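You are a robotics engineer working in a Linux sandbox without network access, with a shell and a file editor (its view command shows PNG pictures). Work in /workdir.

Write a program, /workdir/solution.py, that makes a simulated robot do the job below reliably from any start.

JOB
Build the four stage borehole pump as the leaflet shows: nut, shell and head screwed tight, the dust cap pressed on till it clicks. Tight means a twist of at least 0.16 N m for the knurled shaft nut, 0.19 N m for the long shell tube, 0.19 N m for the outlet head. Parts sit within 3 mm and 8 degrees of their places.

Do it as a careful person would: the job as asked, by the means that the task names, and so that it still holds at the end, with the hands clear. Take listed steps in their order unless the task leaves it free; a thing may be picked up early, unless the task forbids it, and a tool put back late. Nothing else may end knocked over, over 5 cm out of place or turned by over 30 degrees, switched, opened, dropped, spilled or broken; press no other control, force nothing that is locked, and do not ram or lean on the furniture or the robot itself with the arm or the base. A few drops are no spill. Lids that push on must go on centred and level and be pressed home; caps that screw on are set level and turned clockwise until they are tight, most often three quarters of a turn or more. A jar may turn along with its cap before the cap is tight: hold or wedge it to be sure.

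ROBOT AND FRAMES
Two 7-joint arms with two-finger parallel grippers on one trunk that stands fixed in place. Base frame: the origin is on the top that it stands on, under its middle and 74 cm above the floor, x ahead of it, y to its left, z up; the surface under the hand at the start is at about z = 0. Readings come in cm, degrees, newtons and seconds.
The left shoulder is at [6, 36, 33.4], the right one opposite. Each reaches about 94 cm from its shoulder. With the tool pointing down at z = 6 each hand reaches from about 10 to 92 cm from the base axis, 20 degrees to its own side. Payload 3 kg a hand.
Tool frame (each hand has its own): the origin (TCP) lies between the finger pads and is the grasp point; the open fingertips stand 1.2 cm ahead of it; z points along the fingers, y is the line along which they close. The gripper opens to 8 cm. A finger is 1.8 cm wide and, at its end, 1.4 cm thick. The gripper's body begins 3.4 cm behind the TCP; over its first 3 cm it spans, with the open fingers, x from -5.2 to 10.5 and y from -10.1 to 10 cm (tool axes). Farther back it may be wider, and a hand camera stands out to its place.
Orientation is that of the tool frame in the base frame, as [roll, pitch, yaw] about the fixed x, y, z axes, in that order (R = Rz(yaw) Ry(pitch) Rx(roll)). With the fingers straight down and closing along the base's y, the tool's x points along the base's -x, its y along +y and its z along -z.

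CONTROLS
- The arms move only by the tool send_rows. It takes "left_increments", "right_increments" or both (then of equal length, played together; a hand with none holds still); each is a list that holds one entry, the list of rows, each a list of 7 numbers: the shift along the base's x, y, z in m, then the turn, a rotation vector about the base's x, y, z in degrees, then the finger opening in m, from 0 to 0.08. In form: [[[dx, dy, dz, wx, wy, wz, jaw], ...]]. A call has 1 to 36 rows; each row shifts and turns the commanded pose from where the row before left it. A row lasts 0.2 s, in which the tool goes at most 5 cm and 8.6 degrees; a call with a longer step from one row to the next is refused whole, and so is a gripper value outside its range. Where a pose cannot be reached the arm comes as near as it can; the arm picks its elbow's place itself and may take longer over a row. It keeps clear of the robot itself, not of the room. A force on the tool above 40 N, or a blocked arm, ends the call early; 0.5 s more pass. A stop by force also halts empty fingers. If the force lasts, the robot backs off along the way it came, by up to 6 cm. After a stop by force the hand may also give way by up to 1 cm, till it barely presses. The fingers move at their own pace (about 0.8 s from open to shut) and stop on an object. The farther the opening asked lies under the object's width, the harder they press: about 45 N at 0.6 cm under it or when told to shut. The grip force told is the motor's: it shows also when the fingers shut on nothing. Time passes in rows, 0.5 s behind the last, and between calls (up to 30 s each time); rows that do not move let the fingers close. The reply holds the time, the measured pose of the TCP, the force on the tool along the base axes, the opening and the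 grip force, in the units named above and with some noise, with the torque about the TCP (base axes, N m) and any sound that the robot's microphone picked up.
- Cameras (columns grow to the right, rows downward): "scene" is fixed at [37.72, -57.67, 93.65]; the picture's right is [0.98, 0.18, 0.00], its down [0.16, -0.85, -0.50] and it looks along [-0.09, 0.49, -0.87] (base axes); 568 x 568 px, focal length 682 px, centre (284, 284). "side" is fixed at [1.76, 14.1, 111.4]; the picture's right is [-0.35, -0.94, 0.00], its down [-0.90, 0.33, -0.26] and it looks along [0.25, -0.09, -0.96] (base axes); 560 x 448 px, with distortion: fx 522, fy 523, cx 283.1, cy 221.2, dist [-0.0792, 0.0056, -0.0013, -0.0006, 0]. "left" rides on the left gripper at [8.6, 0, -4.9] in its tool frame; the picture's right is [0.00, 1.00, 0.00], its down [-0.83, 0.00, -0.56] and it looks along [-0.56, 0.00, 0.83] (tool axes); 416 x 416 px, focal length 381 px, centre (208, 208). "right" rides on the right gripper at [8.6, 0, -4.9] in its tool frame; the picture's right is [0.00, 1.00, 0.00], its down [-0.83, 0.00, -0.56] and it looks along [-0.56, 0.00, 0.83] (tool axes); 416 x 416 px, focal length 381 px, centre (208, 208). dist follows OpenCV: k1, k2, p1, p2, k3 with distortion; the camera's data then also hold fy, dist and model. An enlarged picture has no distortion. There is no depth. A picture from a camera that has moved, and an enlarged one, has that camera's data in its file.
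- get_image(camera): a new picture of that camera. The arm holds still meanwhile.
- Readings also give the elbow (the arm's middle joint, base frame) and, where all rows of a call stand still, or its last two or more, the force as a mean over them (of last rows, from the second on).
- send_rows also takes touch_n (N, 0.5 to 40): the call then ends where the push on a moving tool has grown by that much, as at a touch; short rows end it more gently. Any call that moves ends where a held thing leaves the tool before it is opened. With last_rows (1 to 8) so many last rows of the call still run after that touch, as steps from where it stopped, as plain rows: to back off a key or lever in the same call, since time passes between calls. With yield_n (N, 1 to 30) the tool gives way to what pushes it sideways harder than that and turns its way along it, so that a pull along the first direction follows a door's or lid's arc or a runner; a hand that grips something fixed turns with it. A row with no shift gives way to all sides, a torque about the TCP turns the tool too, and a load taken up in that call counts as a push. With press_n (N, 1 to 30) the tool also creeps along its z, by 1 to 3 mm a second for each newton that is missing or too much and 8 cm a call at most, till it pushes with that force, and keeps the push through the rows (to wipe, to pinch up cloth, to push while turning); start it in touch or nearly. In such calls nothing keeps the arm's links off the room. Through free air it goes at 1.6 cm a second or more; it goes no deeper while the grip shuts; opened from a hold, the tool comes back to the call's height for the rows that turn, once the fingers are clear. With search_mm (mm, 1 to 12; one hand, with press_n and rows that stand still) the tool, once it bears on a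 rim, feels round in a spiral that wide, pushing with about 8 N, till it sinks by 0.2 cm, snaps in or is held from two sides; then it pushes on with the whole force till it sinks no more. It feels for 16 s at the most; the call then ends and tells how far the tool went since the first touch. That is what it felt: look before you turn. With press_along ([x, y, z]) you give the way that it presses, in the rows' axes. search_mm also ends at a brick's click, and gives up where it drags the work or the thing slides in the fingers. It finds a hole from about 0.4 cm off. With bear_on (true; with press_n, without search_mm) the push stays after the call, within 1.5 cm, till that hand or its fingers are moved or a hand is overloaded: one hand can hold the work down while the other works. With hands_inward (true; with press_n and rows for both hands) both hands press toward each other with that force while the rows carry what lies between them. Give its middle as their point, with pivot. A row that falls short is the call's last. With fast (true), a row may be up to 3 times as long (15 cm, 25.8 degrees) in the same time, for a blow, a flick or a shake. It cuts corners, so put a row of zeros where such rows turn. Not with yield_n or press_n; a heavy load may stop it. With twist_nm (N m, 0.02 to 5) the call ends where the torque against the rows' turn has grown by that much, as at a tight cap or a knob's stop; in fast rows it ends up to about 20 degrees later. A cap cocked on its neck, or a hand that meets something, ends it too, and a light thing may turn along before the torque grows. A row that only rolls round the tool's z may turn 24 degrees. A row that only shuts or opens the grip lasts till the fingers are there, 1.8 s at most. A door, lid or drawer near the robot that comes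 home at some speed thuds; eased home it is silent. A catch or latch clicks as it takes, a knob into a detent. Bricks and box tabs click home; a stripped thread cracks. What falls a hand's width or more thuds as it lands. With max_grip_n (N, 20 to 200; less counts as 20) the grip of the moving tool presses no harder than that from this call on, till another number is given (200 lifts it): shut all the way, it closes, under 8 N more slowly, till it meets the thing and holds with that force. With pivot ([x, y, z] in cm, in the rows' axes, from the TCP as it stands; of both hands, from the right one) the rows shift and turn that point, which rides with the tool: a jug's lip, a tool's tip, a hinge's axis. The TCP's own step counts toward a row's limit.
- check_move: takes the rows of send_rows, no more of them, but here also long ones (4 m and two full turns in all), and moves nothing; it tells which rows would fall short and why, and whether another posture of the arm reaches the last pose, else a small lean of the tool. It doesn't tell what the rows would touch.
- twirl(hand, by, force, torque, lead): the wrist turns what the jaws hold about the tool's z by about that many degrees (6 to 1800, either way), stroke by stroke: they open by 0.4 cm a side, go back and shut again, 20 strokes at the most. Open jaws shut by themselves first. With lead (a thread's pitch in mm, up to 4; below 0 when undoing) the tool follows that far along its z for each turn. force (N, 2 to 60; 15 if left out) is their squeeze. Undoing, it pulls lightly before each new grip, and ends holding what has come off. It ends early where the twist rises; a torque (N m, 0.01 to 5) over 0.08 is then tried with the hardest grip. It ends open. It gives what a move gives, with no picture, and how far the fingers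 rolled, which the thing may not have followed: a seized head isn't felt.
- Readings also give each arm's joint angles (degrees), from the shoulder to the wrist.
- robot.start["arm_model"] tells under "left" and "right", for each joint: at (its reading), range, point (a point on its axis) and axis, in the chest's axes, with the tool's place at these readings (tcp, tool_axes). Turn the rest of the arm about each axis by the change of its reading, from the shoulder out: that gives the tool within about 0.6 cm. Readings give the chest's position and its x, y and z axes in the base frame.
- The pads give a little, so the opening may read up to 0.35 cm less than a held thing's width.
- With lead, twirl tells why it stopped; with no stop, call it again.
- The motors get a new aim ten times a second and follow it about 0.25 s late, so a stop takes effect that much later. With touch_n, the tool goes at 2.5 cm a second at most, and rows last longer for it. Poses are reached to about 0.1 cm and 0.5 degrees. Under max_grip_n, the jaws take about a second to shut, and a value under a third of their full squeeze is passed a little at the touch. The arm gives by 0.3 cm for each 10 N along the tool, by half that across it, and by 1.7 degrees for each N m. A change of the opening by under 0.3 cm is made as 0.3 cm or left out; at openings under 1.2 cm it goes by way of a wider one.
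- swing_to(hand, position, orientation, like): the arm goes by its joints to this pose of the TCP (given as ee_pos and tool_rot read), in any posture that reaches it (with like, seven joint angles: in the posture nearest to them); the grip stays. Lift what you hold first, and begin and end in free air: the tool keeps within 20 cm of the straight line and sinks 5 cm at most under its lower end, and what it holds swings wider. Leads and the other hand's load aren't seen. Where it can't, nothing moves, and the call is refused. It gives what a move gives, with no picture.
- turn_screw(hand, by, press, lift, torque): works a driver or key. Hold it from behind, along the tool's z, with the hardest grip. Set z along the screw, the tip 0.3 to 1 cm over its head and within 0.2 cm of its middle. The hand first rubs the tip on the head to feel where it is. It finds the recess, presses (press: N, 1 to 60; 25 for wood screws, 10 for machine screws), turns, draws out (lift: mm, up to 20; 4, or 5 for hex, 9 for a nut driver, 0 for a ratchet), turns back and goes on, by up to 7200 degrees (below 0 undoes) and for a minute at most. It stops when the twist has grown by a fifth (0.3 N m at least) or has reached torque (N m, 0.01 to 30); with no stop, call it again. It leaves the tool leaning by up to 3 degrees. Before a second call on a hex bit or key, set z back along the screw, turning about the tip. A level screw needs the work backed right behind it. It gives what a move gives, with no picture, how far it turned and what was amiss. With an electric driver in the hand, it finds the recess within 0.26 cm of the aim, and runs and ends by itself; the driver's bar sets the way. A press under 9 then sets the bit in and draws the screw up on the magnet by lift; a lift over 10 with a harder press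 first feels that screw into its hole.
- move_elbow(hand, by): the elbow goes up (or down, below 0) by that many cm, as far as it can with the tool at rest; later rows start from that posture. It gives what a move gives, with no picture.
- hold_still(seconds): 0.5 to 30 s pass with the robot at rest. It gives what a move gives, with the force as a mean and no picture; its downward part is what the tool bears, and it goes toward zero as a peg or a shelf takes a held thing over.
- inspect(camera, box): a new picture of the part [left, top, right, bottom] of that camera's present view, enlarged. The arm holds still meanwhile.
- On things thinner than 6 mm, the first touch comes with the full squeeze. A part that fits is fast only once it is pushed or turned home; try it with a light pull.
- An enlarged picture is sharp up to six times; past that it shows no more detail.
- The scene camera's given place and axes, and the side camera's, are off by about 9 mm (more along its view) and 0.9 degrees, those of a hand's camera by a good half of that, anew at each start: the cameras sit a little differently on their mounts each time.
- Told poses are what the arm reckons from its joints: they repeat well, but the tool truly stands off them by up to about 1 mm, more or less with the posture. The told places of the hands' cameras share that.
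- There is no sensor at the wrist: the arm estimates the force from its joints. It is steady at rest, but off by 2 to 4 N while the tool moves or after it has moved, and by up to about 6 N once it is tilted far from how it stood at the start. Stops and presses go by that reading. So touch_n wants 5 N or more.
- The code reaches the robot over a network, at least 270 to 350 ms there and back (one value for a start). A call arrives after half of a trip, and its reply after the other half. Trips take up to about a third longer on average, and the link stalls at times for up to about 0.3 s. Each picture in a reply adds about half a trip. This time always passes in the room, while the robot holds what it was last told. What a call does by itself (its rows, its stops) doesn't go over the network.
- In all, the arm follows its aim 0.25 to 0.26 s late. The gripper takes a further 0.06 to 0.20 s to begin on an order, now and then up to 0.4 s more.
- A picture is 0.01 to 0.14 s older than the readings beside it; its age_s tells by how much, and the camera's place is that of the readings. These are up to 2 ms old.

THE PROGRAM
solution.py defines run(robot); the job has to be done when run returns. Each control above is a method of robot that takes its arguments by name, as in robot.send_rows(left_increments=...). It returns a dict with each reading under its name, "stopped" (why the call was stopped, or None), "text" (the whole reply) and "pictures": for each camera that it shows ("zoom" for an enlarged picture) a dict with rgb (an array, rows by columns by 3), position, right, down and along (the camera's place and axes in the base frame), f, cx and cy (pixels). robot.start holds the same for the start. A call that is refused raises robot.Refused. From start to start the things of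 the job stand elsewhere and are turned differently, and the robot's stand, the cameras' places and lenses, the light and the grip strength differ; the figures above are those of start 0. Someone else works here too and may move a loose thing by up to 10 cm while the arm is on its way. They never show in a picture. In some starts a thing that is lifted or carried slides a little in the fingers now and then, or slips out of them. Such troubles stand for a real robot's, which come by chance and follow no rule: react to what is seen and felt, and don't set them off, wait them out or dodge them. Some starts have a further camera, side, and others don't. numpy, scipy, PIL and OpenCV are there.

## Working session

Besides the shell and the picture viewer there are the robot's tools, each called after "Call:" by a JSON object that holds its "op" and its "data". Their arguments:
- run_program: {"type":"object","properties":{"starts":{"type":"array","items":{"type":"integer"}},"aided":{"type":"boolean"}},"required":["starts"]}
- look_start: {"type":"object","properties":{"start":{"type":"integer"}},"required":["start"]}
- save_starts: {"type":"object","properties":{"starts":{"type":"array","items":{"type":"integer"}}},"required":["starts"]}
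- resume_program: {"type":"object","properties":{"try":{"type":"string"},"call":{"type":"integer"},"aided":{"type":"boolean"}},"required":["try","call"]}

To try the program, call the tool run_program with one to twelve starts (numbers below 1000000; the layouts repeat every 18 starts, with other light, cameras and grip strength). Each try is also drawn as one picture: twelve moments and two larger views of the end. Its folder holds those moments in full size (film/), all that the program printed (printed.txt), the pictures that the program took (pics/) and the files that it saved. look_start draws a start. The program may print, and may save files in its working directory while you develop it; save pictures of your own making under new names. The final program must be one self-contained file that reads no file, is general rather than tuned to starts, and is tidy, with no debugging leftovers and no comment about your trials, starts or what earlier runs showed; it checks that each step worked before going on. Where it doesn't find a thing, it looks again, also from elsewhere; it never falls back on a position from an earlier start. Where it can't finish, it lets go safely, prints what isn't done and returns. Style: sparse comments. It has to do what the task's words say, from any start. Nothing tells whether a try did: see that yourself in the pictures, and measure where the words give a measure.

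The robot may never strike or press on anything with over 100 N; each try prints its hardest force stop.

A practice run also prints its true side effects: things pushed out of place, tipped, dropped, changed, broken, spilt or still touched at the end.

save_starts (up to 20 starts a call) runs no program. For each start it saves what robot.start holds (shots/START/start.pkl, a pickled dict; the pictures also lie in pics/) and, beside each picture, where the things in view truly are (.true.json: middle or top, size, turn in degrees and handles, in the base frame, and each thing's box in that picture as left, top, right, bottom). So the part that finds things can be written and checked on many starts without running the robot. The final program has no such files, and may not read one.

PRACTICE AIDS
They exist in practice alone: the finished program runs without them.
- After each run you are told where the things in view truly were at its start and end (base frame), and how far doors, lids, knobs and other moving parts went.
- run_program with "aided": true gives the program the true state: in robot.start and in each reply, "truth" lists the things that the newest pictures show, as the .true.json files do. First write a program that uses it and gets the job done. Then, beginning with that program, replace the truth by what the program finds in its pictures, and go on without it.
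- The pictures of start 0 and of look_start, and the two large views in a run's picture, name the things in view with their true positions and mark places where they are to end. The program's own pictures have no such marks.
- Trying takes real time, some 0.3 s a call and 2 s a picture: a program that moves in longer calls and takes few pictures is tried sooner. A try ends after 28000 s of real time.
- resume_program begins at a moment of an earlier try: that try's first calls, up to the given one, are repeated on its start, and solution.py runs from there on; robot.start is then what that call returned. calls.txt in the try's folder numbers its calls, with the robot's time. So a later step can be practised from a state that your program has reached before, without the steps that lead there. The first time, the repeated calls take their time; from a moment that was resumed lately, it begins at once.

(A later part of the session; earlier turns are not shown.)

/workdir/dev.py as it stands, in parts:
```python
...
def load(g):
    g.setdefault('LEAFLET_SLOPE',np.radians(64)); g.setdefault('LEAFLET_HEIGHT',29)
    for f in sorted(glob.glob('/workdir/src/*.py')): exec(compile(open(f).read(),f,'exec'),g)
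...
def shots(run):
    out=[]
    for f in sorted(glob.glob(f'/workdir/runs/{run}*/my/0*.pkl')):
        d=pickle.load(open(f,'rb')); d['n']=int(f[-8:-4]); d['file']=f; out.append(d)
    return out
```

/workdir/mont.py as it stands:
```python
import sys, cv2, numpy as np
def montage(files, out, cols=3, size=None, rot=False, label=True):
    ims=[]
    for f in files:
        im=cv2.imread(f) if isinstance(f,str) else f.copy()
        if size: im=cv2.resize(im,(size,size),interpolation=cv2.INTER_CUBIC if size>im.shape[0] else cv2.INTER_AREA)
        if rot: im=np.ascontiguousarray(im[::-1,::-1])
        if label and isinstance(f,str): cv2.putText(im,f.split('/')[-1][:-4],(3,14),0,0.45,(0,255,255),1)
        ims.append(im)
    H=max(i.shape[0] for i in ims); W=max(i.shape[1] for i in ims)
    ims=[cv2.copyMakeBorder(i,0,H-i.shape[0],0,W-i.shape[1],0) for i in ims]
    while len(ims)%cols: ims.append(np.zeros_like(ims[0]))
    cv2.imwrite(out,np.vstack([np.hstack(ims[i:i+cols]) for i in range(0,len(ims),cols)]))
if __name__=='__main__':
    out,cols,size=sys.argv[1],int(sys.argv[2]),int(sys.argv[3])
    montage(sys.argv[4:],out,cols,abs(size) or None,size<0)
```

```bash
cd /workdir; cat dev.py xp.py fake.py show.py solution.py
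```

```text
import os,glob,pickle,time,sys,numpy as np,cv2
def source():
    return ''.join(open(f).read() for f in sorted(glob.glob('/workdir/src/*.py')))
def load(g):
    g.setdefault('LEAFLET_SLOPE',np.radians(64)); g.setdefault('LEAFLET_HEIGHT',29)
    for f in sorted(glob.glob('/workdir/src/*.py')): exec(compile(open(f).read(),f,'exec'),g)
KNOWN=('t:','left_','right_','chest ','left joints','right joints')
class Spy:
    """Logs every call and keeps the pictures."""
    def __init__(s,robot,quiet=False,calls=400,seconds=900):
        s.calls=calls; s.seconds=seconds; s.tries=0; import signal; signal.signal(signal.SIGALRM,lambda *a:sys.exit('HARNESS: real time is up')); signal.alarm(seconds+120)
        s.robot=robot; s.start=robot.start; s.Refused=robot.Refused; s.n=0; s.last=robot.start; s.tag=''; s.quiet=quiet; s.t0=time.time()
        os.makedirs('my',exist_ok=True); pickle.dump(robot.start,open('my/start.pkl','wb'))
    def __getattr__(s,name):
        def f(**k):
            s.tries+=1
            if s.tries>s.calls or time.time()-s.t0>s.seconds: sys.exit('HARNESS: budget used up')
            try: r=getattr(s.robot,name)(**k)
            except s.Refused as e:
                print('  REFUSED',name,e,{a:np.round(b,1).tolist() for a,b in k.items() if a in('position','orientation','like')},s.last.get(k.get('hand','left')+'_joint angles')); raise
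            s.n+=1
            if name in('get_image','inspect'):
                pic=list(r['pictures'].values())[0]
                pickle.dump(dict(tag=s.tag,cam=k['camera'],pic=pic,r={a:b for a,b in s.last.items() if a not in('pictures','arm_model')},truth=r.get('truth')),open(f'my/{s.n:04d}.pkl','wb'))
                print(f'  [{s.n}] {name} {k["camera"]} {s.tag}'); return r
            if name=='check_move':
                print(f'  [{s.n}] check',r['text'][:200]); return r
            s.last=r
            h=k.get('hand') or ('left' if 'left_increments' in k else 'right' if 'right_increments' in k else getattr(s,'_h','left')) 
            s.__dict__['_h']=h
            o={a:b for a,b in k.items() if a not in('hand','left_increments','right_increments','position','orientation','like')}
            e=''
            if 'like' in k: e=f"dq {np.abs(np.array(k['like'])-r[h+'_joint angles']).max():.0f}"
            if name=='send_rows':
                a=np.array(k[h+'_increments'][0]); e=f"n{len(a)} d{(a[:,:3].sum(0)*100).round(2).tolist()} w{a[:,3:6].sum(0).round(1).tolist()} j{a[-1,6]*100:.1f}"
            print(f"  [{s.n}] {r['t']} {name} {h[0]} {e} {o or ''} -> {r[h+'_ee_pos']} {r[h+'_tool_rot']} F{r[h+'_contact_force']} Tz{r[h+'_wrist_torque'][2]} w{r[h+'_grip_width']} {r[h+'_finger_force']}")
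            for l in r['text'].split('\n'):
                if not l.startswith(KNOWN) and 'so far' not in l: print('      >>',l)
            sys.stdout.flush()
            return r
        if name.startswith('_'): raise AttributeError(name)
        return f
def shots(run):
    out=[]
    for f in sorted(glob.glob(f'/workdir/runs/{run}*/my/0*.pkl')):
        d=pickle.load(open(f,'rb')); d['n']=int(f[-8:-4]); d['file']=f; out.append(d)
    return out
# experiment helpers (start 0, known calibration)
import pickle
np.set_printoptions(precision=2,suppress=True,linewidth=170)
CAL=pickle.load(open('/tmp/cal.pkl','rb'))
class T:
    def __init__(s,kind,x,y): s.kind=kind; s.p=np.array([x,y,0.]); s.shape=SHAPES[kind]
    def posts(s):
        if s.kind=='tube': return [(*(s.p+t*heading(20))[:2],3,5.5) for t in(-5,-2.5,0,2.5,5)]
        return [(*s.p[:2],s.shape.radius,s.shape.height)]
def things0():
    L=dict(sleeve=[(25.7,20.9)],bowl=[(27.6,3.3),(35.1,14.2),(11.3,6.8),(11.4,-8.1)],impeller=[(35,-4.5),(47.3,-5.7),(27.2,-25.3),(37.9,-36.4)],
      diffuser=[(41.3,-17.5),(36.2,25.2),(19.4,36),(3.7,-21.6)],bearing=[(14,19)],nut=[(40.8,-8.4)],tube=[(34.2,36.35)],head=[(26.8,-8.9)],valve=[(32.7,-17.5)],cap=[(45.8,14.8)])
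    return {k:[T(k,*p) for p in v] for k,v in L.items()}
def view_pose(target,az,el,dist):
    R=downward(az,el-55.8); along=R@CAMERA_AXES[:,2]
    return np.array(target)-along*dist-R@CAMERA_AT,R
class X(Body):
    def __init__(s,robot,gone=()):
        robot.start['arm_model']=pickle.load(open('/workdir/runs/007_start0/my/start.pkl','rb'))['arm_model']; super().__init__(robot); s.cur=None; s.T=things0()
        for k in gone: s.T[k].pop(0)
        s.room.things=[t for v in s.T.values() for t in v]
        s.room.wall_y=61; s.room.leaflet=(53,-18,26); s.room.pump=[(38.45,3.95,7.8,1.2),(38.45,3.95,2.8,7),(38.45,3.95,.5,18.3)]
        s.B={h:CAL[h][:3].copy() for h in HANDS}; s.mount={h:CAL[h][3:] for h in HANDS}
    def snap(s,h,tag,P=None,half=None):
        s.call('hold_still',seconds=.5); s.robot.tag=tag
        if P is None: r=s.robot.get_image(camera=h)
        else:
            p,R=s.pose(h); q=(R@CAMERA_AXES).T@(np.array(P)-p-R@CAMERA_AT)
            u,v=208+380.6*q[:2]/q[2]; hh=min(208,max(35,380.6*half/q[2])); u,v=np.clip([u,v],hh,416-hh)
            r=s.robot.inspect(camera=h,box=[int(x) for x in(u-hh,v-hh,u+hh,v+hh)])
        pic=Picture(list(r['pictures'].values())[0],s.mount[h]); R=pic.told[1]@CAMERA_AXES.T
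        pic.tool=pic.told[0]-R@CAMERA_AT,R
        pic.drift=s.pose(h)[0]-pic.tool[0]; pic.truth=r.get('truth')
        return pic
    def truth(s,pic):
        for t in pic.truth or []:
            c=t.get('centre')
            if c and np.hypot(c[0]-38.45,c[1]-3.95)<3: print('    TRUE',t['name'],c,t['yaw'],t['tilt'])
    def fingers(s,pic,h):
        w=s.width(h)/2; p,R=pic.tool
        def hidden(seen):
            a=(pic.p-p)@R; b=(pic.p+seen@pic.R.T-p)@R
            t=np.linspace(.5,1,26)[:,None,None]; q=a+t*(b-a)
            return ((abs(q[...,0])<1.1)&(abs(q[...,1])>w-.15)&(abs(q[...,1])<w+2.8)&(q[...,2]<1.4)).any(0)
        return hidden
    def locate(s,h,t,pic):
        best=None
        for yaw in (range(0,60,10) if t.kind=='impeller' else [0]):
            q=Sight(pic,t.shape,lambda x:pic.relative(x[:3],turn([0,0,x[3]])),s.fingers(pic,h))
            x,sup=fit([q],[*t.p,yaw],[1,1,.1,20],(.3,.2,.12,.07,.04,.03))
            if best is None or sup>best[0]: best=sup,x
        print('  located',t.kind,best); t.p=best[1][:3]; t.yaw=best[1][3]*(t.kind=='impeller')
    def in_hand(s,h,t,pic):
        p,R=pic.tool; c=UP*t.shape.height/2
        def pose(x):
            Q=turn(x[3:])@t.hR; return t.hp+t.hR@c+x[:3]-Q@c,Q
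        def place(x):
            a,Q=pose(x); return pic.relative(p+R@a,R@Q)
        q=Sight(pic,t.shape,place,s.fingers(pic,h))
        x,sup=fit([q],np.zeros(6),[.5,.2,.5,3,8,8 if t.kind=='impeller' else .01],(.15,.1,.06,.04,.025,.015))
        t.hp,t.hR=pose(x) if t.kind!='impeller' else (t.hp,t.hR); print('  in hand',x,round(sup,2),'->',t.hp)
    def to(s,h,pic,aim,p,R,trim=False,**k):
        r=s.line(h,p+pic.drift,R,**k)
        if trim: s.trim(h,p+pic.drift,R)
        return r
    def pick(s,t,z,dia,leans=(0,),force=200,hands=HANDS):
        best=None; z0=z
        for h,yaw,lean in itertools.product(hands,range(-180,180,20),leans):
            L=np.radians(abs(lean)); z=z0-1.2+1.2*np.cos(L)+.9*np.sin(L)
            R=downward(yaw,lean); q,c=s.postures(h,t.p+z*UP,R,0.05,skip=t,opening=min(8,dia+1.6),alone=True); c=c+abs(lean-leans[0])/15
            for q0,c0 in list(zip(q,c))[:3]:
                if best and c0>best[0]: break
                way=s.arms[h].follow(q0,t.p+z*UP-8*R[:,2],R)
                if way is not None and s.gaps(h,way,t,min(8,dia+1.6),True)[0].min()>0: best=c0,R,way[-1],h,z,lean
        _,R,q,h,z,lean=best; print('==',t.kind,h,q,_,lean)
        s.use(h)
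        s.cur=h; s.grip(h,min(8,dia+1.6)); s.travel(h,q)
        for attempt in range(3):
            if attempt==2: sys.exit('no grasp')
            pic=s.snap(h,'over_'+t.kind,t.p+UP*t.shape.height/2,t.shape.radius+1.2); s.locate(h,t,pic); t.p[2]=0
            s.to(h,pic,s.aim[h],t.p+z*UP,R,step=1.5); s.grip(h,0,max_grip_n=force)
            s.line(h,s.aim[h][0]-8*R[:,2],step=1)
            if s.width(h)>dia-.6 and s.last[h+'_finger_force']>10: break
            s.grip(h,min(8,dia+1.6)); s.line(h,t.p+z*UP-8*R[:,2])
        s.room.things.remove(t); s.T[t.kind].remove(t)
        t.hp,t.hR=R.T@(-z*UP),R.T@turn([0,0,t.yaw])
        s.carry(h,t); return h
    def carry(s,h,t):
        r,H=t.shape.radius,t.shape.height; k=min(r,H/2,1.2)
        s.load[h]=np.array([[*(t.hp+t.hR@((r-k)*heading(a)+z*UP)),k+.2] for a in range(0,360,45) for z in np.linspace(k,H-k,int((H-2*k)/k+1.9))])
    def held_to(s,h,t,z,yaw):
        """tool pose that has the part's bottom at z on the axis, the tool's yaw about as given"""
        R=downward(yaw); u=R@t.hR[:,2]; ax=np.cross(u,UP); R=turn(unit(ax)*np.degrees(np.arctan2(np.linalg.norm(ax),u[2])))@R
        if t.kind=='impeller':
            Q=R@t.hR; R=turn([0,0,-wrap(np.degrees(np.arctan2(Q[1,0],Q[0,0])),60)])@R
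        return s.B[h]+z*UP-R@t.hp,R
    def over(s,h,t,z,yaw):
        s.go(h,*s.held_to(h,t,z+1,yaw))
        pic=s.snap(h,'held_'+t.kind); aim=s.aim[h]; s.in_hand(h,t,pic)
        q=Sight(pic,BASE,lambda x:pic.relative(x,np.eye(3)),s.fingers(pic,h)); print('  base',fit([q],s.B[h],[.2,.2,.05],(.1,.06,.04,.03)))
        return lambda z,**k:s.to(h,pic,aim,*s.held_to(h,t,z,yaw),**k)
# kinematic stand-in for planning tests
class Fake:
    class Refused(Exception): pass
    def __init__(s,start,verbose=False):
        s.start=start; s.state={k:v for k,v in start.items() if k not in('pictures','truth')}; s.arms={h:Arm(start,h) for h in HANDS}; s.n=0; s.verbose=verbose; s.tag=''
        for h in HANDS: s.set(h,np.array(start[h+'_joint angles']))
    def set(s,h,q):
        p,R,_=s.arms[h].shape(q); s.state=dict(s.state,**{h+'_joint angles':q,h+'_ee_pos':p,h+'_tool_rot':Rotation.from_matrix(R).as_euler('xyz',degrees=True)}); s.n+=1
        if s.verbose: print('   ',h,p.round(0),q.round(0))
        return s.state
    def swing_to(s,hand,position,orientation,like): return s.set(hand,np.array(like))
    def hold_still(s,seconds): return s.state
    def send_rows(s,**k):
        h='left' if 'left_increments' in k else 'right'; rows=np.array(k[h+'_increments'][0]); q=np.array(s.state[h+'_joint angles']); p,R,_=s.arms[h].shape(q)
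        way=s.arms[h].follow(q,p+100*rows[:,:3].sum(0),turn(rows[:,3:6].sum(0))@R); assert way is not None
        s.state[h+'_grip_width']=rows[-1,6]*100
        return s.set(h,way[-1])
import dev,cv2,numpy as np,sys,re
from mont import montage
run,pat=sys.argv[1],sys.argv[2]; cols=int(sys.argv[3]) if len(sys.argv)>3 else 4; size=int(sys.argv[4]) if len(sys.argv)>4 else 350
S=[d for d in dev.shots(run) if re.search(pat,f"{d['n']}:{d['tag']}")]
def im(d,g=1.3):
    a=d['pic']['rgb'][...,::-1]; a=(255*(a/255.)**(1/g)).astype('u1').copy(); cv2.putText(a,f"{d['n']} {d['tag']}",(4,16),0,.6,(0,255,255),2); return a
print(len(S)); montage([im(d) for d in S[:30]],'v/a.png',cols,size)
import sys; sys.path.insert(0,'/workdir')
import dev; dev.load(globals())
def run(robot):
    robot=dev.Spy(robot,calls=80,seconds=300); b=Eyes(robot)
    for h,x,y in SURVEY:
        robot.tag=f'survey_{x}_{y}'
        b.vantage(h,np.array([x,y,0.]),46,(85,72,60,50)); b.snap(h)
```

```bash
cd /workdir; cat mont.py vis.py /tmp/hough.py; ls /tmp/*.pkl /tmp/*.py; ls start0/pics shots/0 shots/0/pics; python3 show.py 015_start0 . 4 416
```

```text
import sys, cv2, numpy as np
def montage(files, out, cols=3, size=None, rot=False, label=True):
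    ims=[]
    for f in files:
        im=cv2.imread(f) if isinstance(f,str) else f.copy()
        if size: im=cv2.resize(im,(size,size),interpolation=cv2.INTER_CUBIC if size>im.shape[0] else cv2.INTER_AREA)
        if rot: im=np.ascontiguousarray(im[::-1,::-1])
        if label and isinstance(f,str): cv2.putText(im,f.split('/')[-1][:-4],(3,14),0,0.45,(0,255,255),1)
        ims.append(im)
    H=max(i.shape[0] for i in ims); W=max(i.shape[1] for i in ims)
    ims=[cv2.copyMakeBorder(i,0,H-i.shape[0],0,W-i.shape[1],0) for i in ims]
    while len(ims)%cols: ims.append(np.zeros_like(ims[0]))
    cv2.imwrite(out,np.vstack([np.hstack(ims[i:i+cols]) for i in range(0,len(ims),cols)]))
if __name__=='__main__':
    out,cols,size=sys.argv[1],int(sys.argv[2]),int(sys.argv[3])
    montage(sys.argv[4:],out,cols,abs(size) or None,size<0)
import numpy as np,cv2
def proj(p,P):
    d=P-p['position']; z=d@p['along']; return p['cx']+p['f']*(d@p['right'])/z,p['cy']+p['f']*(d@p['down'])/z
def plane(pic,o,a,b,ra,rb,S,step,gain=1):
    A,B=np.meshgrid(np.arange(ra[0],ra[1],1/S),np.arange(rb[1],rb[0],-1/S))
    u,v=proj(pic,np.array(o)+A[...,None]*np.array(a)+B[...,None]*np.array(b))
    im=cv2.remap(pic['rgb'][...,::-1].copy(),u.astype('f')-.5,v.astype('f')-.5,2)
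    im=(255*(im/255.)**(1/gain)).astype('u1')
    ov=im.copy()
    for x in np.arange(np.ceil(ra[0]),ra[1],step): cv2.line(ov,(int((x-ra[0])*S),0),(int((x-ra[0])*S),3000),(0,255,255),1); cv2.putText(im,f'{x:g}',(int((x-ra[0])*S),12),0,.4,(0,0,255))
    for y in np.arange(np.ceil(rb[0]),rb[1],step): cv2.line(ov,(0,int((rb[1]-y)*S)),(3000,int((rb[1]-y)*S)),(0,255,255),1); cv2.putText(im,f'{y:g}',(0,int((rb[1]-y)*S)),0,.4,(0,0,255))
    return cv2.addWeighted(im,.75,ov,.25,0)
def draw(sight,x,k=1.5,gain=1):
    im=cv2.resize(sight.picture.rgb[...,::-1],None,fx=k,fy=k,interpolation=cv2.INTER_CUBIC)
    im=(255*(im/255.)**(1/gain)).astype('u1')
    for p,s in zip(sight.pixels(x),sight.support):
        u,v=(p+.5)*k-.5
        cv2.circle(im,(int(u*16),int(v*16)),16,(0,255,0) if s>.3 else (0,0,255),-1,cv2.LINE_AA,4)
    return im
import dev; dev.load(globals())
from vis import *; from mont import montage
import pickle
np.set_printoptions(precision=3,suppress=True,linewidth=170)
cal=pickle.load(open('/tmp/cal.pkl','rb'))
def heat(views,shape,rmax,z0,z1,cell=.02):
    Rr,Z=np.meshgrid(np.arange(cell,rmax,cell),np.arange(z1,z0,-cell))
    out=[]
    for pic,(p,R) in views:
        g=np.stack([cv2.Sobel(pic.tone,cv2.CV_32F,1,0)/4,cv2.Sobel(pic.tone,cv2.CV_32F,0,1)/4],0)
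        acc=np.zeros_like(Rr); 
        for a in np.arange(0,360,5):
            P=Rr[...,None]*heading(a)+Z[...,None]*UP
            uv=pic.pixels(p+P@R.T); t=unit(pic.pixels(p+(P+.01*heading(a+90))@R.T)-uv)
            gx=pic.sample(uv,g[0]); gy=pic.sample(uv,g[1])
            n=np.linalg.norm(gx*t[...,1:]-gy*t[...,:1],axis=-1); s=np.linalg.norm(gx*t[...,:1]+gy*t[...,1:],axis=-1)
            n=np.maximum(n-3*s,0); acc+=n/(n+.15)*pic.inside(uv)
        out.append(acc/72)
    return Rr,Z,np.mean(out,0)
def show(Rr,Z,H,shape,name,S=3,cell=.02):
    im=cv2.applyColorMap((255*np.clip((H/H.max())**1.5,0,1)).astype('u1'),cv2.COLORMAP_INFERNO); im=cv2.resize(im,None,fx=S,fy=S)
    f=lambda r,z:(int((r/cell-.5)*S),int(((Z[0,0]-z)/cell+.5)*S))
    for o in shape.outlines: cv2.polylines(im,[np.array([f(*v) for v in o])],True,(0,255,0),1)
    cv2.putText(im,name,(5,15),0,.6,(255,255,255))
    m=(H==ndimage.maximum_filter(H,5))&(H>.45*H.max())
    pk=sorted(zip(-H[m],Rr[m],Z[m]))[:14]
    print(name,' '.join(f'({r:.2f},{z:.2f}):{-h:.2f}' for h,r,z in sorted(pk,key=lambda v:(-round(v[2],1),v[1]))))
    return im
/tmp/cal.pkl
/tmp/hough.py
/tmp/parts.pkl
/tmp/t.py
shots/0:
pics
start.pkl

shots/0/pics:
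000_left.json
000_left.png
000_left.true.json
000_right.json
000_right.png
000_right.true.json
000_scene.json
000_scene.png
000_scene.true.json
000_side.json
000_side.png
000_side.true.json

start0/pics:
000_left.json
000_left.png
000_right.json
000_right.png
000_scene.json
000_scene.png
000_side.json
000_side.png
8
```

View /workdir/v/a.png

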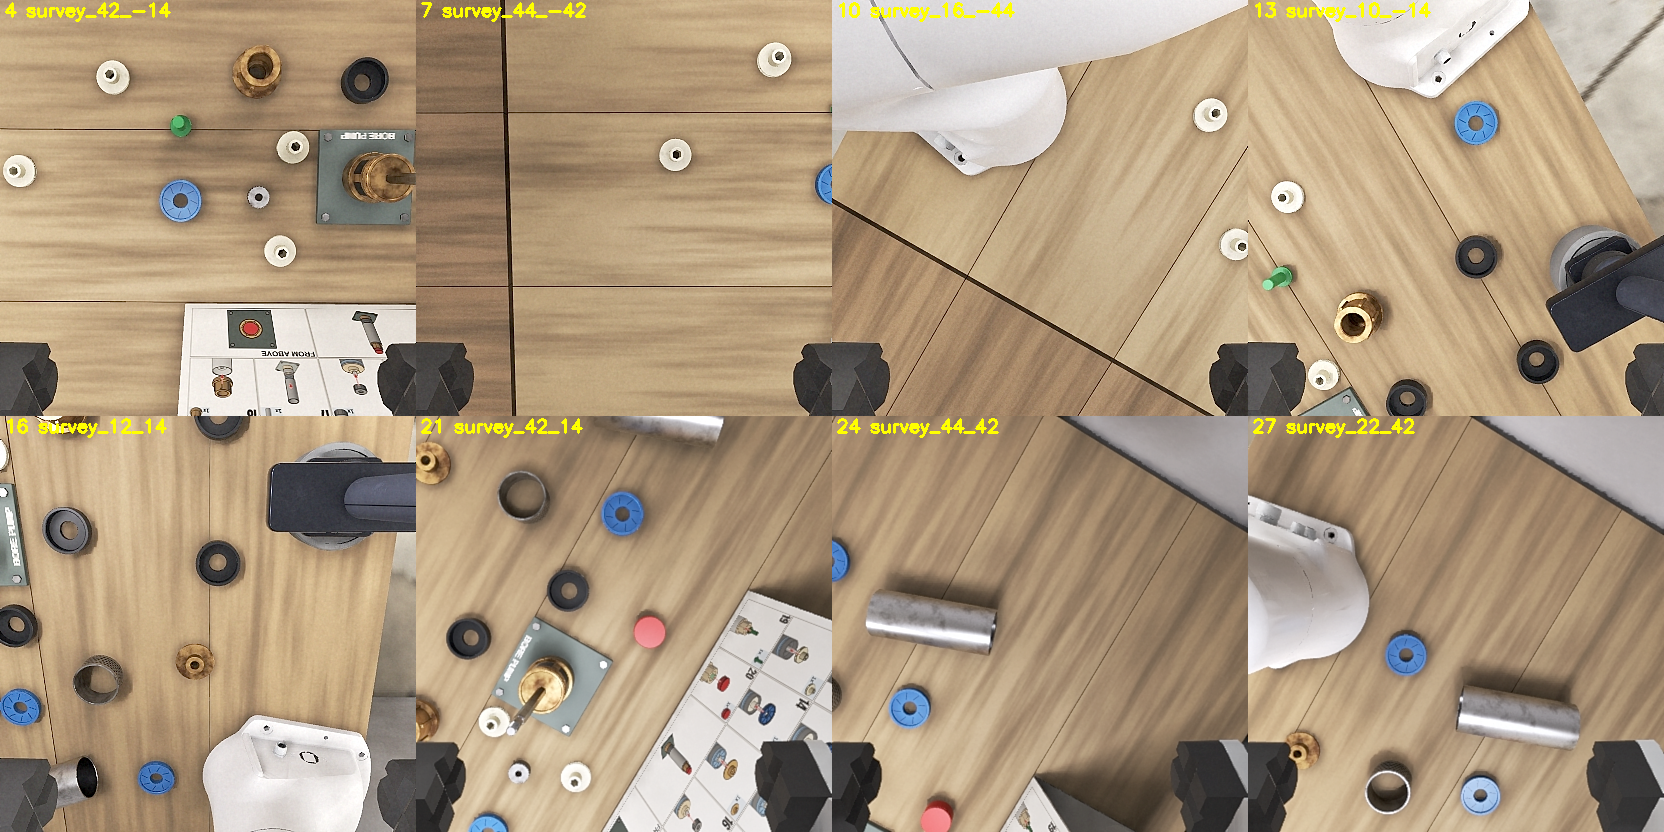

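View /workdir/start0/pics/000_scene.png

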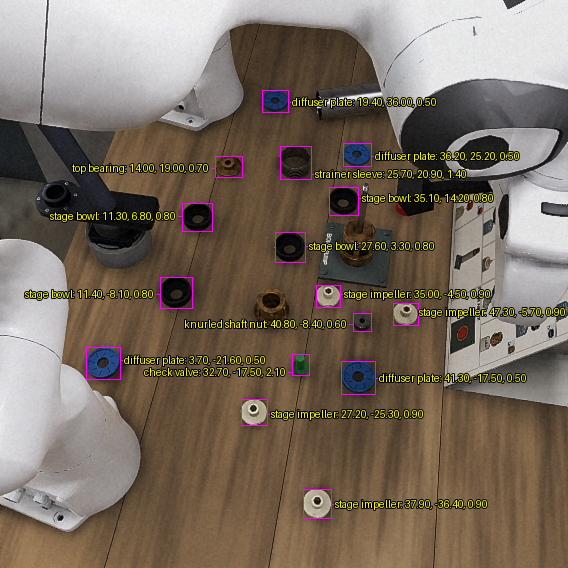

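```bash
cd /workdir; ls keep runs/013_start0 runs/014_start0 runs/010_start0; tail -30 runs/010_start0/printed.txt | cut -c1-220; tail -5 runs/010_start0/calls.txt | cut -c1-200; cat keep/* | head -60
```

```text
keep:

runs/010_start0:
calls.txt
film
film.png
my
printed.txt
solution.py

runs/013_start0:
calls.txt
film
film.png
my
printed.txt
solution.py

runs/014_start0:
calls.txt
checks.pkl
film
film.png
my
pics
printed.txt
solution.py
  [1] 247.3 swing_to r dq 1  -> [35.93, -61.04, 41.42] [179.9, 0.0, 139.9] F[0.6, 0.0, 0.9] Tz0.2 w6.1 0.0
== impeller left [ 72.2   34.98  -1.38 104.59   1.22  40.44  90.14] 0.409982734724383
  [2] 249.7 send_rows l n1 d[0.0, 0.0, 0.0] w[0.0, 0.0, 0.0] j3.2  -> [45.97, 35.99, 41.45] [-179.9, 0.2, 160.1] F[-2.0, 1.3, 0.1] Tz0.03 w3.19 0.0
  REFUSED swing_to it found no way there; nothing moved {'position': [27.2, -25.3, 10.0], 'orientation': [-180.0, -0.0, -160.0], 'like': [72.2, 35.0, -1.4, 104.6, 1.2, 40.4, 90.1]} [0.2, -28.9, -0.2, 135.3, 0.1, 73.4, -1
Traceback (most recent call last):
  File "solution.py", line 7, in run
    t=b.T[kind][0]; h=b.pick(t,*G[kind]); yaw=-40 if h=='left' else 40
                      ~~~~~~^^^^^^^^^^^^
  File "<string>", line 72, in pick
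  File "<string>", line 76, in pick
  File "/workdir/src/f_bot.py", line 151, in swing
    reply = self.call('swing_to', hand=hand, position=p.tolist(), orientation=angles.tolist(), like=q.tolist())
  File "/workdir/src/f_bot.py", line 39, in call
    raise Trouble(f'{name} was refused: {refusal}') from None
<run_path>.Trouble: swing_to was refused: it found no way there; nothing moved
142 239.3 s send_rows
143 240.8 s send_rows
144 242.2 s hold_still
145 247.3 s swing_to
146 249.7 s send_rowscat: 'keep/*': No such file or directory
```

```bash
cd /workdir; grep -n "==\|TRUE" runs/013_start0/printed.txt | head -20; head -40 runs/013_start0/printed.txt | cut -c1-200; sed -n 140,175p runs/013_start0/calls.txt | cut -c1-160
```

```text
1:== impeller left [ 72.19  35.09  -1.37 104.58   1.22  40.35 -89.86] 0.26902043457641245 0
25:    TRUE strainer sleeve [38.5, 4.0, 4.4] -91.0 0
26:    TRUE stage impeller [38.5, 4.0, 10.4] 31.0 0
27:    TRUE stage bowl [38.5, 4.0, 7.6] -34.0 0
28:    TRUE diffuser plate [38.6, 4.1, 10.9] 74.0 0
29:    TRUE stage bowl [38.5, 4.0, 9.8] 24.0 0
30:    TRUE stage impeller [38.5, 4.0, 12.6] -90.0 0
31:    TRUE stage bowl [38.6, 4.1, 12.0] 71.0 0
32:    TRUE diffuser plate [38.5, 4.0, 8.7] 56.0 0
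33:== diffuser right [ 43.69  52.35  36.95  92.16 -15.74  36.6  -60.94] 2.523889472226812 -20
== impeller left [ 72.19  35.09  -1.37 104.58   1.22  40.35 -89.86] 0.26902043457641245 0
  [1] 251.4 send_rows l n1 d[0.0, 0.0, 0.0] w[0.0, 0.0, 0.0] j3.2  -> [45.97, 35.99, 41.45] [-179.9, 0.2, 160.1] F[-1.9, 1.1, 0.3] Tz0.06 w3.19 0.1
  [2] 255.1 swing_to l dq 0  -> [28.89, -18.58, 12.87] [-179.8, 0.0, 19.9] F[-2.2, 2.6, 1.1] Tz0.05 w3.19 0.0
  [3] 256.9 send_rows l n3 d[-1.74, -6.78, -3.0] w[0.0, 0.0, -0.0] j3.2  -> [27.2, -25.31, 9.89] [-179.7, 0.0, 20.0] F[-1.2, 1.8, 1.1] Tz0.08 w3.19 0.1
  [4] 258.3 hold_still l  {'seconds': 0.5} -> [27.21, -25.28, 9.91] [-179.8, 0.1, 20.0] F[-1.2, 1.8, 0.9] Tz0.08 w3.19 0.0
  [5] inspect left over_impeller
  located impeller (np.float64(0.7247462801223882), array([ 27.26, -25.24,   0.17,  16.99]))
  [6] 261.8 send_rows l n6 d[0.06, 0.07, -8.01] w[0.0, 0.0, 0.0] j3.2  -> [27.27, -25.28, 1.85] [-179.8, 0.1, 20.1] F[-0.3, 0.9, 2.0] Tz0.02 w3.19 0.1
  [7] 263.3 send_rows l n1 d[0.0, 0.0, 0.0] w[0.0, 0.0, 0.0] j0.0 {'max_grip_n': 200} -> [27.26, -25.28, 1.87] [-179.8, 0.1, 20.0] F[-0.4, 0.8, 2.3] Tz0.03 w1.46 45.6
  [8] 265.9 send_rows l n8 d[0.0, 0.0, 8.0] w[0.0, 0.0, 0.0] j0.0  -> [27.25, -25.18, 9.87] [-179.8, 0.1, 20.1] F[-2.0, 1.6, -0.3] Tz-0.16 w1.46 45.1
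lean -0.0 [ 0.  0. -1.]
  [9] 267.9 send_rows l n3 d[1.73, 6.8, 3.03] w[0.1, 0.2, 0.0] j0.0  -> [28.94, -18.41, 12.89] [-179.9, 0.1, 20.0] F[-2.0, 0.7, 0.6] Tz0.13 w1.46 44.7
  [10] 270.9 swing_to l dq 2  -> [38.45, 3.97, 29.73] [179.8, -0.2, 122.9] F[-1.5, 0.8, -1.9] Tz-0.1 w1.46 44.9
  [11] 272.4 send_rows l n3 d[0.0, -0.0, -8.0] w[0.0, 0.0, -0.0] j0.0  -> [38.48, 3.99, 21.62] [179.9, 0.0, 122.9] F[-1.1, 1.5, -0.9] Tz0.1 w1.46 44.9
  [12] 273.7 hold_still l  {'seconds': 0.5} -> [38.48, 3.99, 21.66] [179.9, 0.0, 122.9] F[-1.1, 1.3, -0.8] Tz0.09 w1.46 45.2
  [13] get_image left held_impeller
  in hand [-0.24 -0.02  0.01  0.1  -0.37  1.5 ] 0.56 -> [0.  0.  1.9]
  base (array([38.46,  3.97, -0.01]), np.float64(0.3863359853211829))
  [14] 275.6 send_rows l n1 d[0.02, 0.03, -1.05] w[0.0, 0.0, 0.0] j0.0  -> [38.49, 3.95, 20.64] [179.9, 0.0, 122.9] F[-2.3, 2.4, -0.2] Tz0.33 w1.46 44.8
  [15] 278.6 send_rows l n6 d[0.0, 0.0, -5.2] w[0.0, 0.0, 0.0] j0.0 {'touch_n': 8} -> [38.49, 4.03, 15.4] [179.9, 0.0, 122.9] F[-1.6, 2.0, -0.4] Tz0.08 w1.46 44.8
  [16] 279.9 send_rows l n1 d[0.0, 0.0, 0.0] w[0.0, 0.0, 0.0] j2.6  -> [38.49, 4.03, 15.41] [179.9, 0.0, 122.9] F[-1.6, 1.8, -0.2] Tz0.07 w2.57 0.1
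  [17] 281.5 send_rows l n3 d[0.0, 0.0, 7.55] w[0.0, 0.0, 0.0] j2.6  -> [38.43, 4.05, 23.0] [179.9, 0.0, 122.9] F[-0.8, -0.1, -1.3] Tz-0.2 w2.57 0.2
  [18] 282.9 hold_still l  {'seconds': 0.5} -> [38.45, 4.03, 22.97] [179.9, 0.0, 122.9] F[-0.7, 0.2, -1.0] Tz-0.19 w2.57 0.0
  [19] inspect left after_impeller
    TRUE strainer sleeve [38.5, 4.0, 4.4] -91.0 0
    TRUE stage impeller [38.5, 4.0, 10.4] 31.0 0
    TRUE stage bowl [38.5, 4.0, 7.6] -34.0 0
    TRUE diffuser plate [38.6, 4.1, 10.9] 74.0 0
    TRUE stage bowl [38.5, 4.0, 9.8] 24.0 0
    TRUE stage impeller [38.5, 4.0, 12.6] -90.0 0
    TRUE stage bowl [38.6, 4.1, 12.0] 71.0 0
    TRUE diffuser plate [38.5, 4.0, 8.7] 56.0 0
== diffuser right [ 43.69  52.35  36.95  92.16 -15.74  36.6  -60.94] 2.523889472226812 -20
  [20] 286.5 swing_to l dq 0  -> [45.84, 35.98, 41.69] [180.0, 0.2, 160.2] F[-2.1, 1.2, 0.2] Tz0.02 w2.57 0.0
  [21] 287.8 send_rows r n1 d[0.0, 0.0, 0.0] w[0.0, 0.0, 0.0] j6.5  -> [35.97, -61.01, 41.42] [179.9, 0.0, 140.0] F[0.5, -0.3, 0.4] Tz0.19 w6.5 0.0
  [22] 291.5 swing_to r dq 4  -> [43.47, 0.07, 24.01] [179.9, 0.1, -136.1] F[1.6, -0.5, -1.2] Tz0.24 w6.5 0.1
  [23] 294.4 swing_to r dq 1  -> [26.0, 20.89, 17.17] [-179.9, 19.8, -39.8] F[1.7, -2.5, -0.7] Tz0.07 w6.5 0.0
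  [24] 296.4 send_rows r n6 d[-4.45, 13.27, -8.0] w[-0.0, 0.0, -0.0] j6.5  -> [21.49, 34.14, 9.25] [-180.0, 19.8, -40.0] F[0.8, -0.7, -0.8] Tz0.19 w6.5 0.1
  [25] 297.8 hold_still r  {'seconds': 0.5} -> [21.53, 34.1, 9.24] [-179.9, 19.9, -40.0] F[0.8, -0.9, -1.0] Tz0.19 w6.5 0.0
  [26] inspect right over_diffuser
140 234.9 s send_rows
141 238.0 s send_rows
142 239.3 s send_rows
143 240.8 s send_rows
144 242.2 s hold_still
145 247.3 s swing_to
146 249.7 s send_rows
147 251.4 s send_rows
148 255.1 s swing_to
149 256.9 s send_rows
150 258.3 s hold_still
151 258.7 s inspect
152 261.8 s send_rows
153 263.3 s send_rows
154 265.9 s send_rows
155 267.9 s send_rows
156 270.9 s swing_to
157 272.4 s send_rows
158 273.7 s hold_still
159 274.2 s get_image
160 275.6 s send_rows
161 278.6 s send_rows
162 279.9 s send_rows
163 281.5 s send_rows
164 282.9 s hold_still
165 283.2 s inspect
166 286.5 s swing_to
167 287.8 s send_rows
168 291.5 s swing_to
169 294.4 s swing_to
170 296.4 s send_rows
171 297.8 s hold_still
172 298.2 s inspect
173 301.4 s send_rows
174 303.1 s send_rows
175 305.8 s send_rows
```

```bash
cd /workdir; cat > /tmp/t.py <<'E'
import json,glob,numpy as np,pickle,dev
L={}
for s in range(18):
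    T={}
    fs=glob.glob(f'shots/{s}/pics/*.true.json')
    its=[]
    for f in fs:
        d=json.load(open(f)); its+= d if isinstance(d,list) else d.get('things',[])
    for d in dev.shots(f'015_start{s}/..//015_start{s}') if s<6 else []: its+=d['truth'] or []
    for t in its:
        if 'centre' in t: T[(t['name'],tuple(t['centre']))]=t
    st=pickle.load(open(f'shots/{s}/start.pkl','rb'))
    L[s]=list(T.values())
    sh=[np.add(st['arm_model'][h]['point'][0],st['chest position'])[:2] for h in('left','right')]
    near=[(t['name'].split()[-1][:5],t['centre'][:2],round(min(np.hypot(*(np.array(t['centre'][:2])-a)) for a in sh),1)) for t in T.values() if min(np.hypot(*(np.array(t['centre'][:2])-a)) for a in sh)<19 or np.hypot(*t['centre'][:2])<14]
    print(s,len(T),np.round(sh,1).tolist() if s<3 else '',near)
pickle.dump(L,open('/tmp/layouts.pkl','wb'))
print(sorted({t['name'] for v in L.values() for t in v}))
E
python3 - < /tmp/t.py; cat runs/014_start0/printed.txt | tail -40 | cut -c1-200
```

```text
0 16 [[6.0, 36.0], [6.0, -36.0]] [('bowl', [11.4, -8.1], np.float64(28.4)), ('plate', [19.4, 36.0], np.float64(13.4)), ('plate', [3.7, -21.6], np.float64(14.6)), ('bowl', [11.3, 6.8], np.float64(29.7)), ('beari', [14.0, 19.0], np.float64(18.8))]
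1 16 [[6.0, 36.0], [6.0, -36.0]] [('plate', [12.3, 6.1], np.float64(30.6)), ('plate', [11.2, 18.3], np.float64(18.5)), ('impel', [19.0, -35.9], np.float64(13.0)), ('valve', [18.4, -23.1], np.float64(17.9))]
2 16 [[6.0, 36.0], [6.0, -36.0]] [('bowl', [7.7, 19.4], np.float64(16.7)), ('plate', [10.8, -18.8], np.float64(17.9))]
3 16  [('impel', [19.8, -25.9], np.float64(17.1))]
4 16  [('valve', [19.4, -26.1], np.float64(16.7))]
5 16  [('impel', [10.7, 24.8], np.float64(12.1)), ('plate', [23.8, 39.3], np.float64(18.1)), ('bowl', [19.3, 31.5], np.float64(14.0))]
6 16  [('impel', [16.3, -44.2], np.float64(13.2)), ('plate', [18.6, 24.7], np.float64(16.9)), ('impel', [11.4, -20.4], np.float64(16.5))]
7 16  [('sleev', [20.0, 26.9], np.float64(16.7)), ('valve', [12.1, 2.1], np.float64(34.4))]
8 16  [('plate', [9.2, 8.8], np.float64(27.4)), ('beari', [22.2, -28.9], np.float64(17.7))]
9 16  [('sleev', [8.7, 17.5], np.float64(18.7)), ('bowl', [19.1, 28.3], np.float64(15.2))]
10 16  [('bowl', [18.4, 27.7], np.float64(14.9)), ('impel', [16.8, -24.2], np.float64(16.0))]
11 16  [('sleev', [12.1, 0.9], np.float64(35.6)), ('impel', [19.4, -25.8], np.float64(16.8)), ('bowl', [18.0, 21.7], np.float64(18.7))]
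12 16  [('bowl', [19.4, 24.0], np.float64(18.0))]
13 16  [('impel', [24.9, -36.3], np.float64(18.9)), ('impel', [20.4, -45.8], np.float64(17.4))]
14 16  [('bowl', [12.7, 2.7], np.float64(34.0)), ('impel', [8.1, -21.3], np.float64(14.8)), ('impel', [6.2, -12.3], np.float64(23.7))]
15 16  []
16 16  [('impel', [10.4, 0.8], np.float64(35.5)), ('bowl', [14.0, 49.4], np.float64(15.6)), ('beari', [21.6, 37.7], np.float64(15.7))]
17 16  []
['check valve', 'diffuser plate', 'knurled shaft nut', 'stage bowl', 'stage impeller', 'strainer sleeve', 'top bearing']
  [195] check left hand would fall short: row 2 (row 2: the arm would meet the robot's body; short by 11.9 cm and 0.0 degrees; no clear posture reaches the last pose from here; it does with the tool t
  [196] check left hand would fall short: row 2 (row 2: joint 4 at its end (1 is at the shoulder); short by 22.7 cm and 0.0 degrees; no clear posture reaches the last pose from here)
  [197] check left hand would fall short: row 2 (row 2: the arm would meet the robot's body; short by 9.5 cm and 0.0 degrees; no clear posture reaches the last pose from here)
  [198] check left hand would fall short: row 2 (row 2: the arm would meet the robot's body; short by 13.5 cm and 0.0 degrees; no clear posture reaches the last pose from here; it does with the tool t
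  [199] check left hand would fall short: row 2 (row 2: the arm would meet the robot's body; short by 6.7 cm and 0.0 degrees; another posture of the arm reaches the last pose)
  [200] check left hand would fall short: row 2 (row 2: joint 4 at its end (1 is at the shoulder); short by 23.0 cm and 0.0 degrees; no clear posture reaches the last pose from here)
  [201] check left hand would fall short: row 2 (row 2: the arm would meet the robot's body; short by 14.9 cm and 0.0 degrees; no clear posture reaches the last pose from here)
  [202] check left hand would fall short: row 2 (row 2: the arm would meet the robot's body; short by 21.6 cm and 0.0 degrees; no clear posture reaches the last pose from here)
  [203] check left hand would fall short: row 2 (row 2: the arm would meet the robot's body; short by 10.3 cm and 0.0 degrees; no clear posture reaches the last pose from here)
  [204] check left hand would fall short: row 2 (row 2: joint 4 at its end (1 is at the shoulder); short by 17.3 cm and 0.0 degrees; no clear posture reaches the last pose from here)
  [205] check left hand would fall short: row 2 (row 2: the arm would meet the robot's body; short by 4.5 cm and 0.0 degrees; no clear posture reaches the last pose from here; it does with the tool tu
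  [206] check left hand would fall short: row 2 (row 2: the arm would meet the other arm; short by 14.9 cm and 0.0 degrees; no clear posture reaches the last pose from here)
  [207] check left hand would fall short: row 2 (row 2: joint 4 at its end (1 is at the shoulder); short by 23.0 cm and 0.0 degrees; no clear posture reaches the last pose from here)
  [208] check left hand would fall short: row 2 (row 2: the arm would meet the robot's body; short by 13.1 cm and 0.0 degrees; no clear posture reaches the last pose from here)
  [209] check left hand would fall short: row 2 (row 2: the arm would meet the robot's body; short by 7.4 cm and 0.0 degrees; no clear posture reaches the last pose from here; it does with the tool tu
  [210] check left hand would fall short: row 2 (row 2: the arm would meet the robot's body; short by 12.0 cm and 0.0 degrees; no clear posture reaches the last pose from here; it does with the tool t
  [211] check left hand would fall short: row 2 (row 2: the arm would meet the robot's body; short by 2.2 cm and 0.0 degrees; no clear posture reaches the last pose from here)
  [212] check left hand would fall short: row 2 (row 2: joint 4 at its end (1 is at the shoulder); short by 23.0 cm and 0.0 degrees; no clear posture reaches the last pose from here)
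  [213] check left hand would fall short: row 2 (row 2: the arm would meet the robot's body; short by 10.8 cm and 0.0 degrees; no clear posture reaches the last pose from here)
  [214] check left hand would fall short: row 2 (row 2: the arm would meet the robot's body; short by 9.3 cm and 0.0 degrees; no clear posture reaches the last pose from here)
  [215] check left hand would fall short: row 2 (row 2: the arm would meet the robot's body; short by 17.9 cm and 0.0 degrees; no clear posture reaches the last pose from here)
  [216] check left hand would fall short: row 2 (row 2: joint 4 at its end (1 is at the shoulder); short by 23.0 cm and 0.0 degrees; no clear posture reaches the last pose from here)
  [217] check left hand would fall short: row 2 (row 2: joint 4 at its end (1 is at the shoulder); short by 23.0 cm and 0.0 degrees; no clear posture reaches the last pose from here)
  [218] check left hand would fall short: row 2 (row 2: the arm would meet the robot's body; short by 6.1 cm and 0.0 degrees; no clear posture reaches the last pose from here)
  [219] check left hand would fall short: row 2 (row 2: the arm would meet the robot's body; short by 12.9 cm and 0.0 degrees; no clear posture reaches the last pose from here)
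  [220] check left hand would fall short: row 2 (row 2: the arm would meet the robot's body; short by 10.1 cm and 0.0 degrees; no clear posture reaches the last pose from here)
  [221] check left hand would fall short: row 2 (row 2: the arm would meet the robot's body; short by 18.4 cm and 0.0 degrees; no clear posture reaches the last pose from here)
  [222] check left hand would fall short: row 2 (row 2: the arm would meet the robot's body; short by 6.8 cm and 0.0 degrees; no clear posture reaches the last pose from here)
  [223] check left hand would fall short: row 2 (row 2: the arm would meet the robot's body; short by 19.3 cm and 0.0 degrees; no clear posture reaches the last pose from here)
  [224] check left hand would fall short: row 2 (row 2: the arm would meet the robot's body; short by 8.0 cm and 0.0 degrees; no clear posture reaches the last pose from here; it does with the tool tu
  [225] check left hand would fall short: row 2 (row 2: the arm would meet the robot's body; short by 6.4 cm and 0.0 degrees; no clear posture reaches the last pose from here; it does with the tool tu
  [226] check left hand would fall short: row 2 (row 2: joint 4 at its end (1 is at the shoulder); short by 24.8 cm and 0.0 degrees; no clear posture reaches the last pose from here)
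  [227] check left hand would fall short: row 2 (row 2: the arm would meet the robot's body; short by 12.9 cm and 0.0 degrees; no clear posture reaches the last pose from here)
  [228] check left hand would fall short: row 2 (row 2: the arm would meet the robot's body; short by 21.6 cm and 0.0 degrees; no clear posture reaches the last pose from here)
  [229] check left hand would fall short: row 2 (row 2: the arm would meet the robot's body; short by 16.1 cm and 0.0 degrees; no clear posture reaches the last pose from here)
  [230] check left hand would fall short: row 2 (row 2: the arm would meet the robot's body; short by 5.8 cm and 0.0 degrees; no clear posture reaches the last pose from here)
  [231] check left hand would fall short: row 2 (row 2: the arm would meet the robot's body; short by 11.9 cm and 0.0 degrees; no clear posture reaches the last pose from here)
  [232] check left hand would fall short: row 2 (row 2: the arm would meet the other arm; short by 23.9 cm and 0.0 degrees; no clear posture reaches the last pose from here)
  [233] check left hand would fall short: row 2 (row 2: joint 4 at its end (1 is at the shoulder); short by 24.1 cm and 0.0 degrees; no clear posture reaches the last pose from here)
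  [234] check left hand would fall short: row 2 (row 2: joint 4 at its end (1 is at the shoulder); short by 23.0 cm and 0.0 degrees; no clear posture reaches the last pose from here)
```

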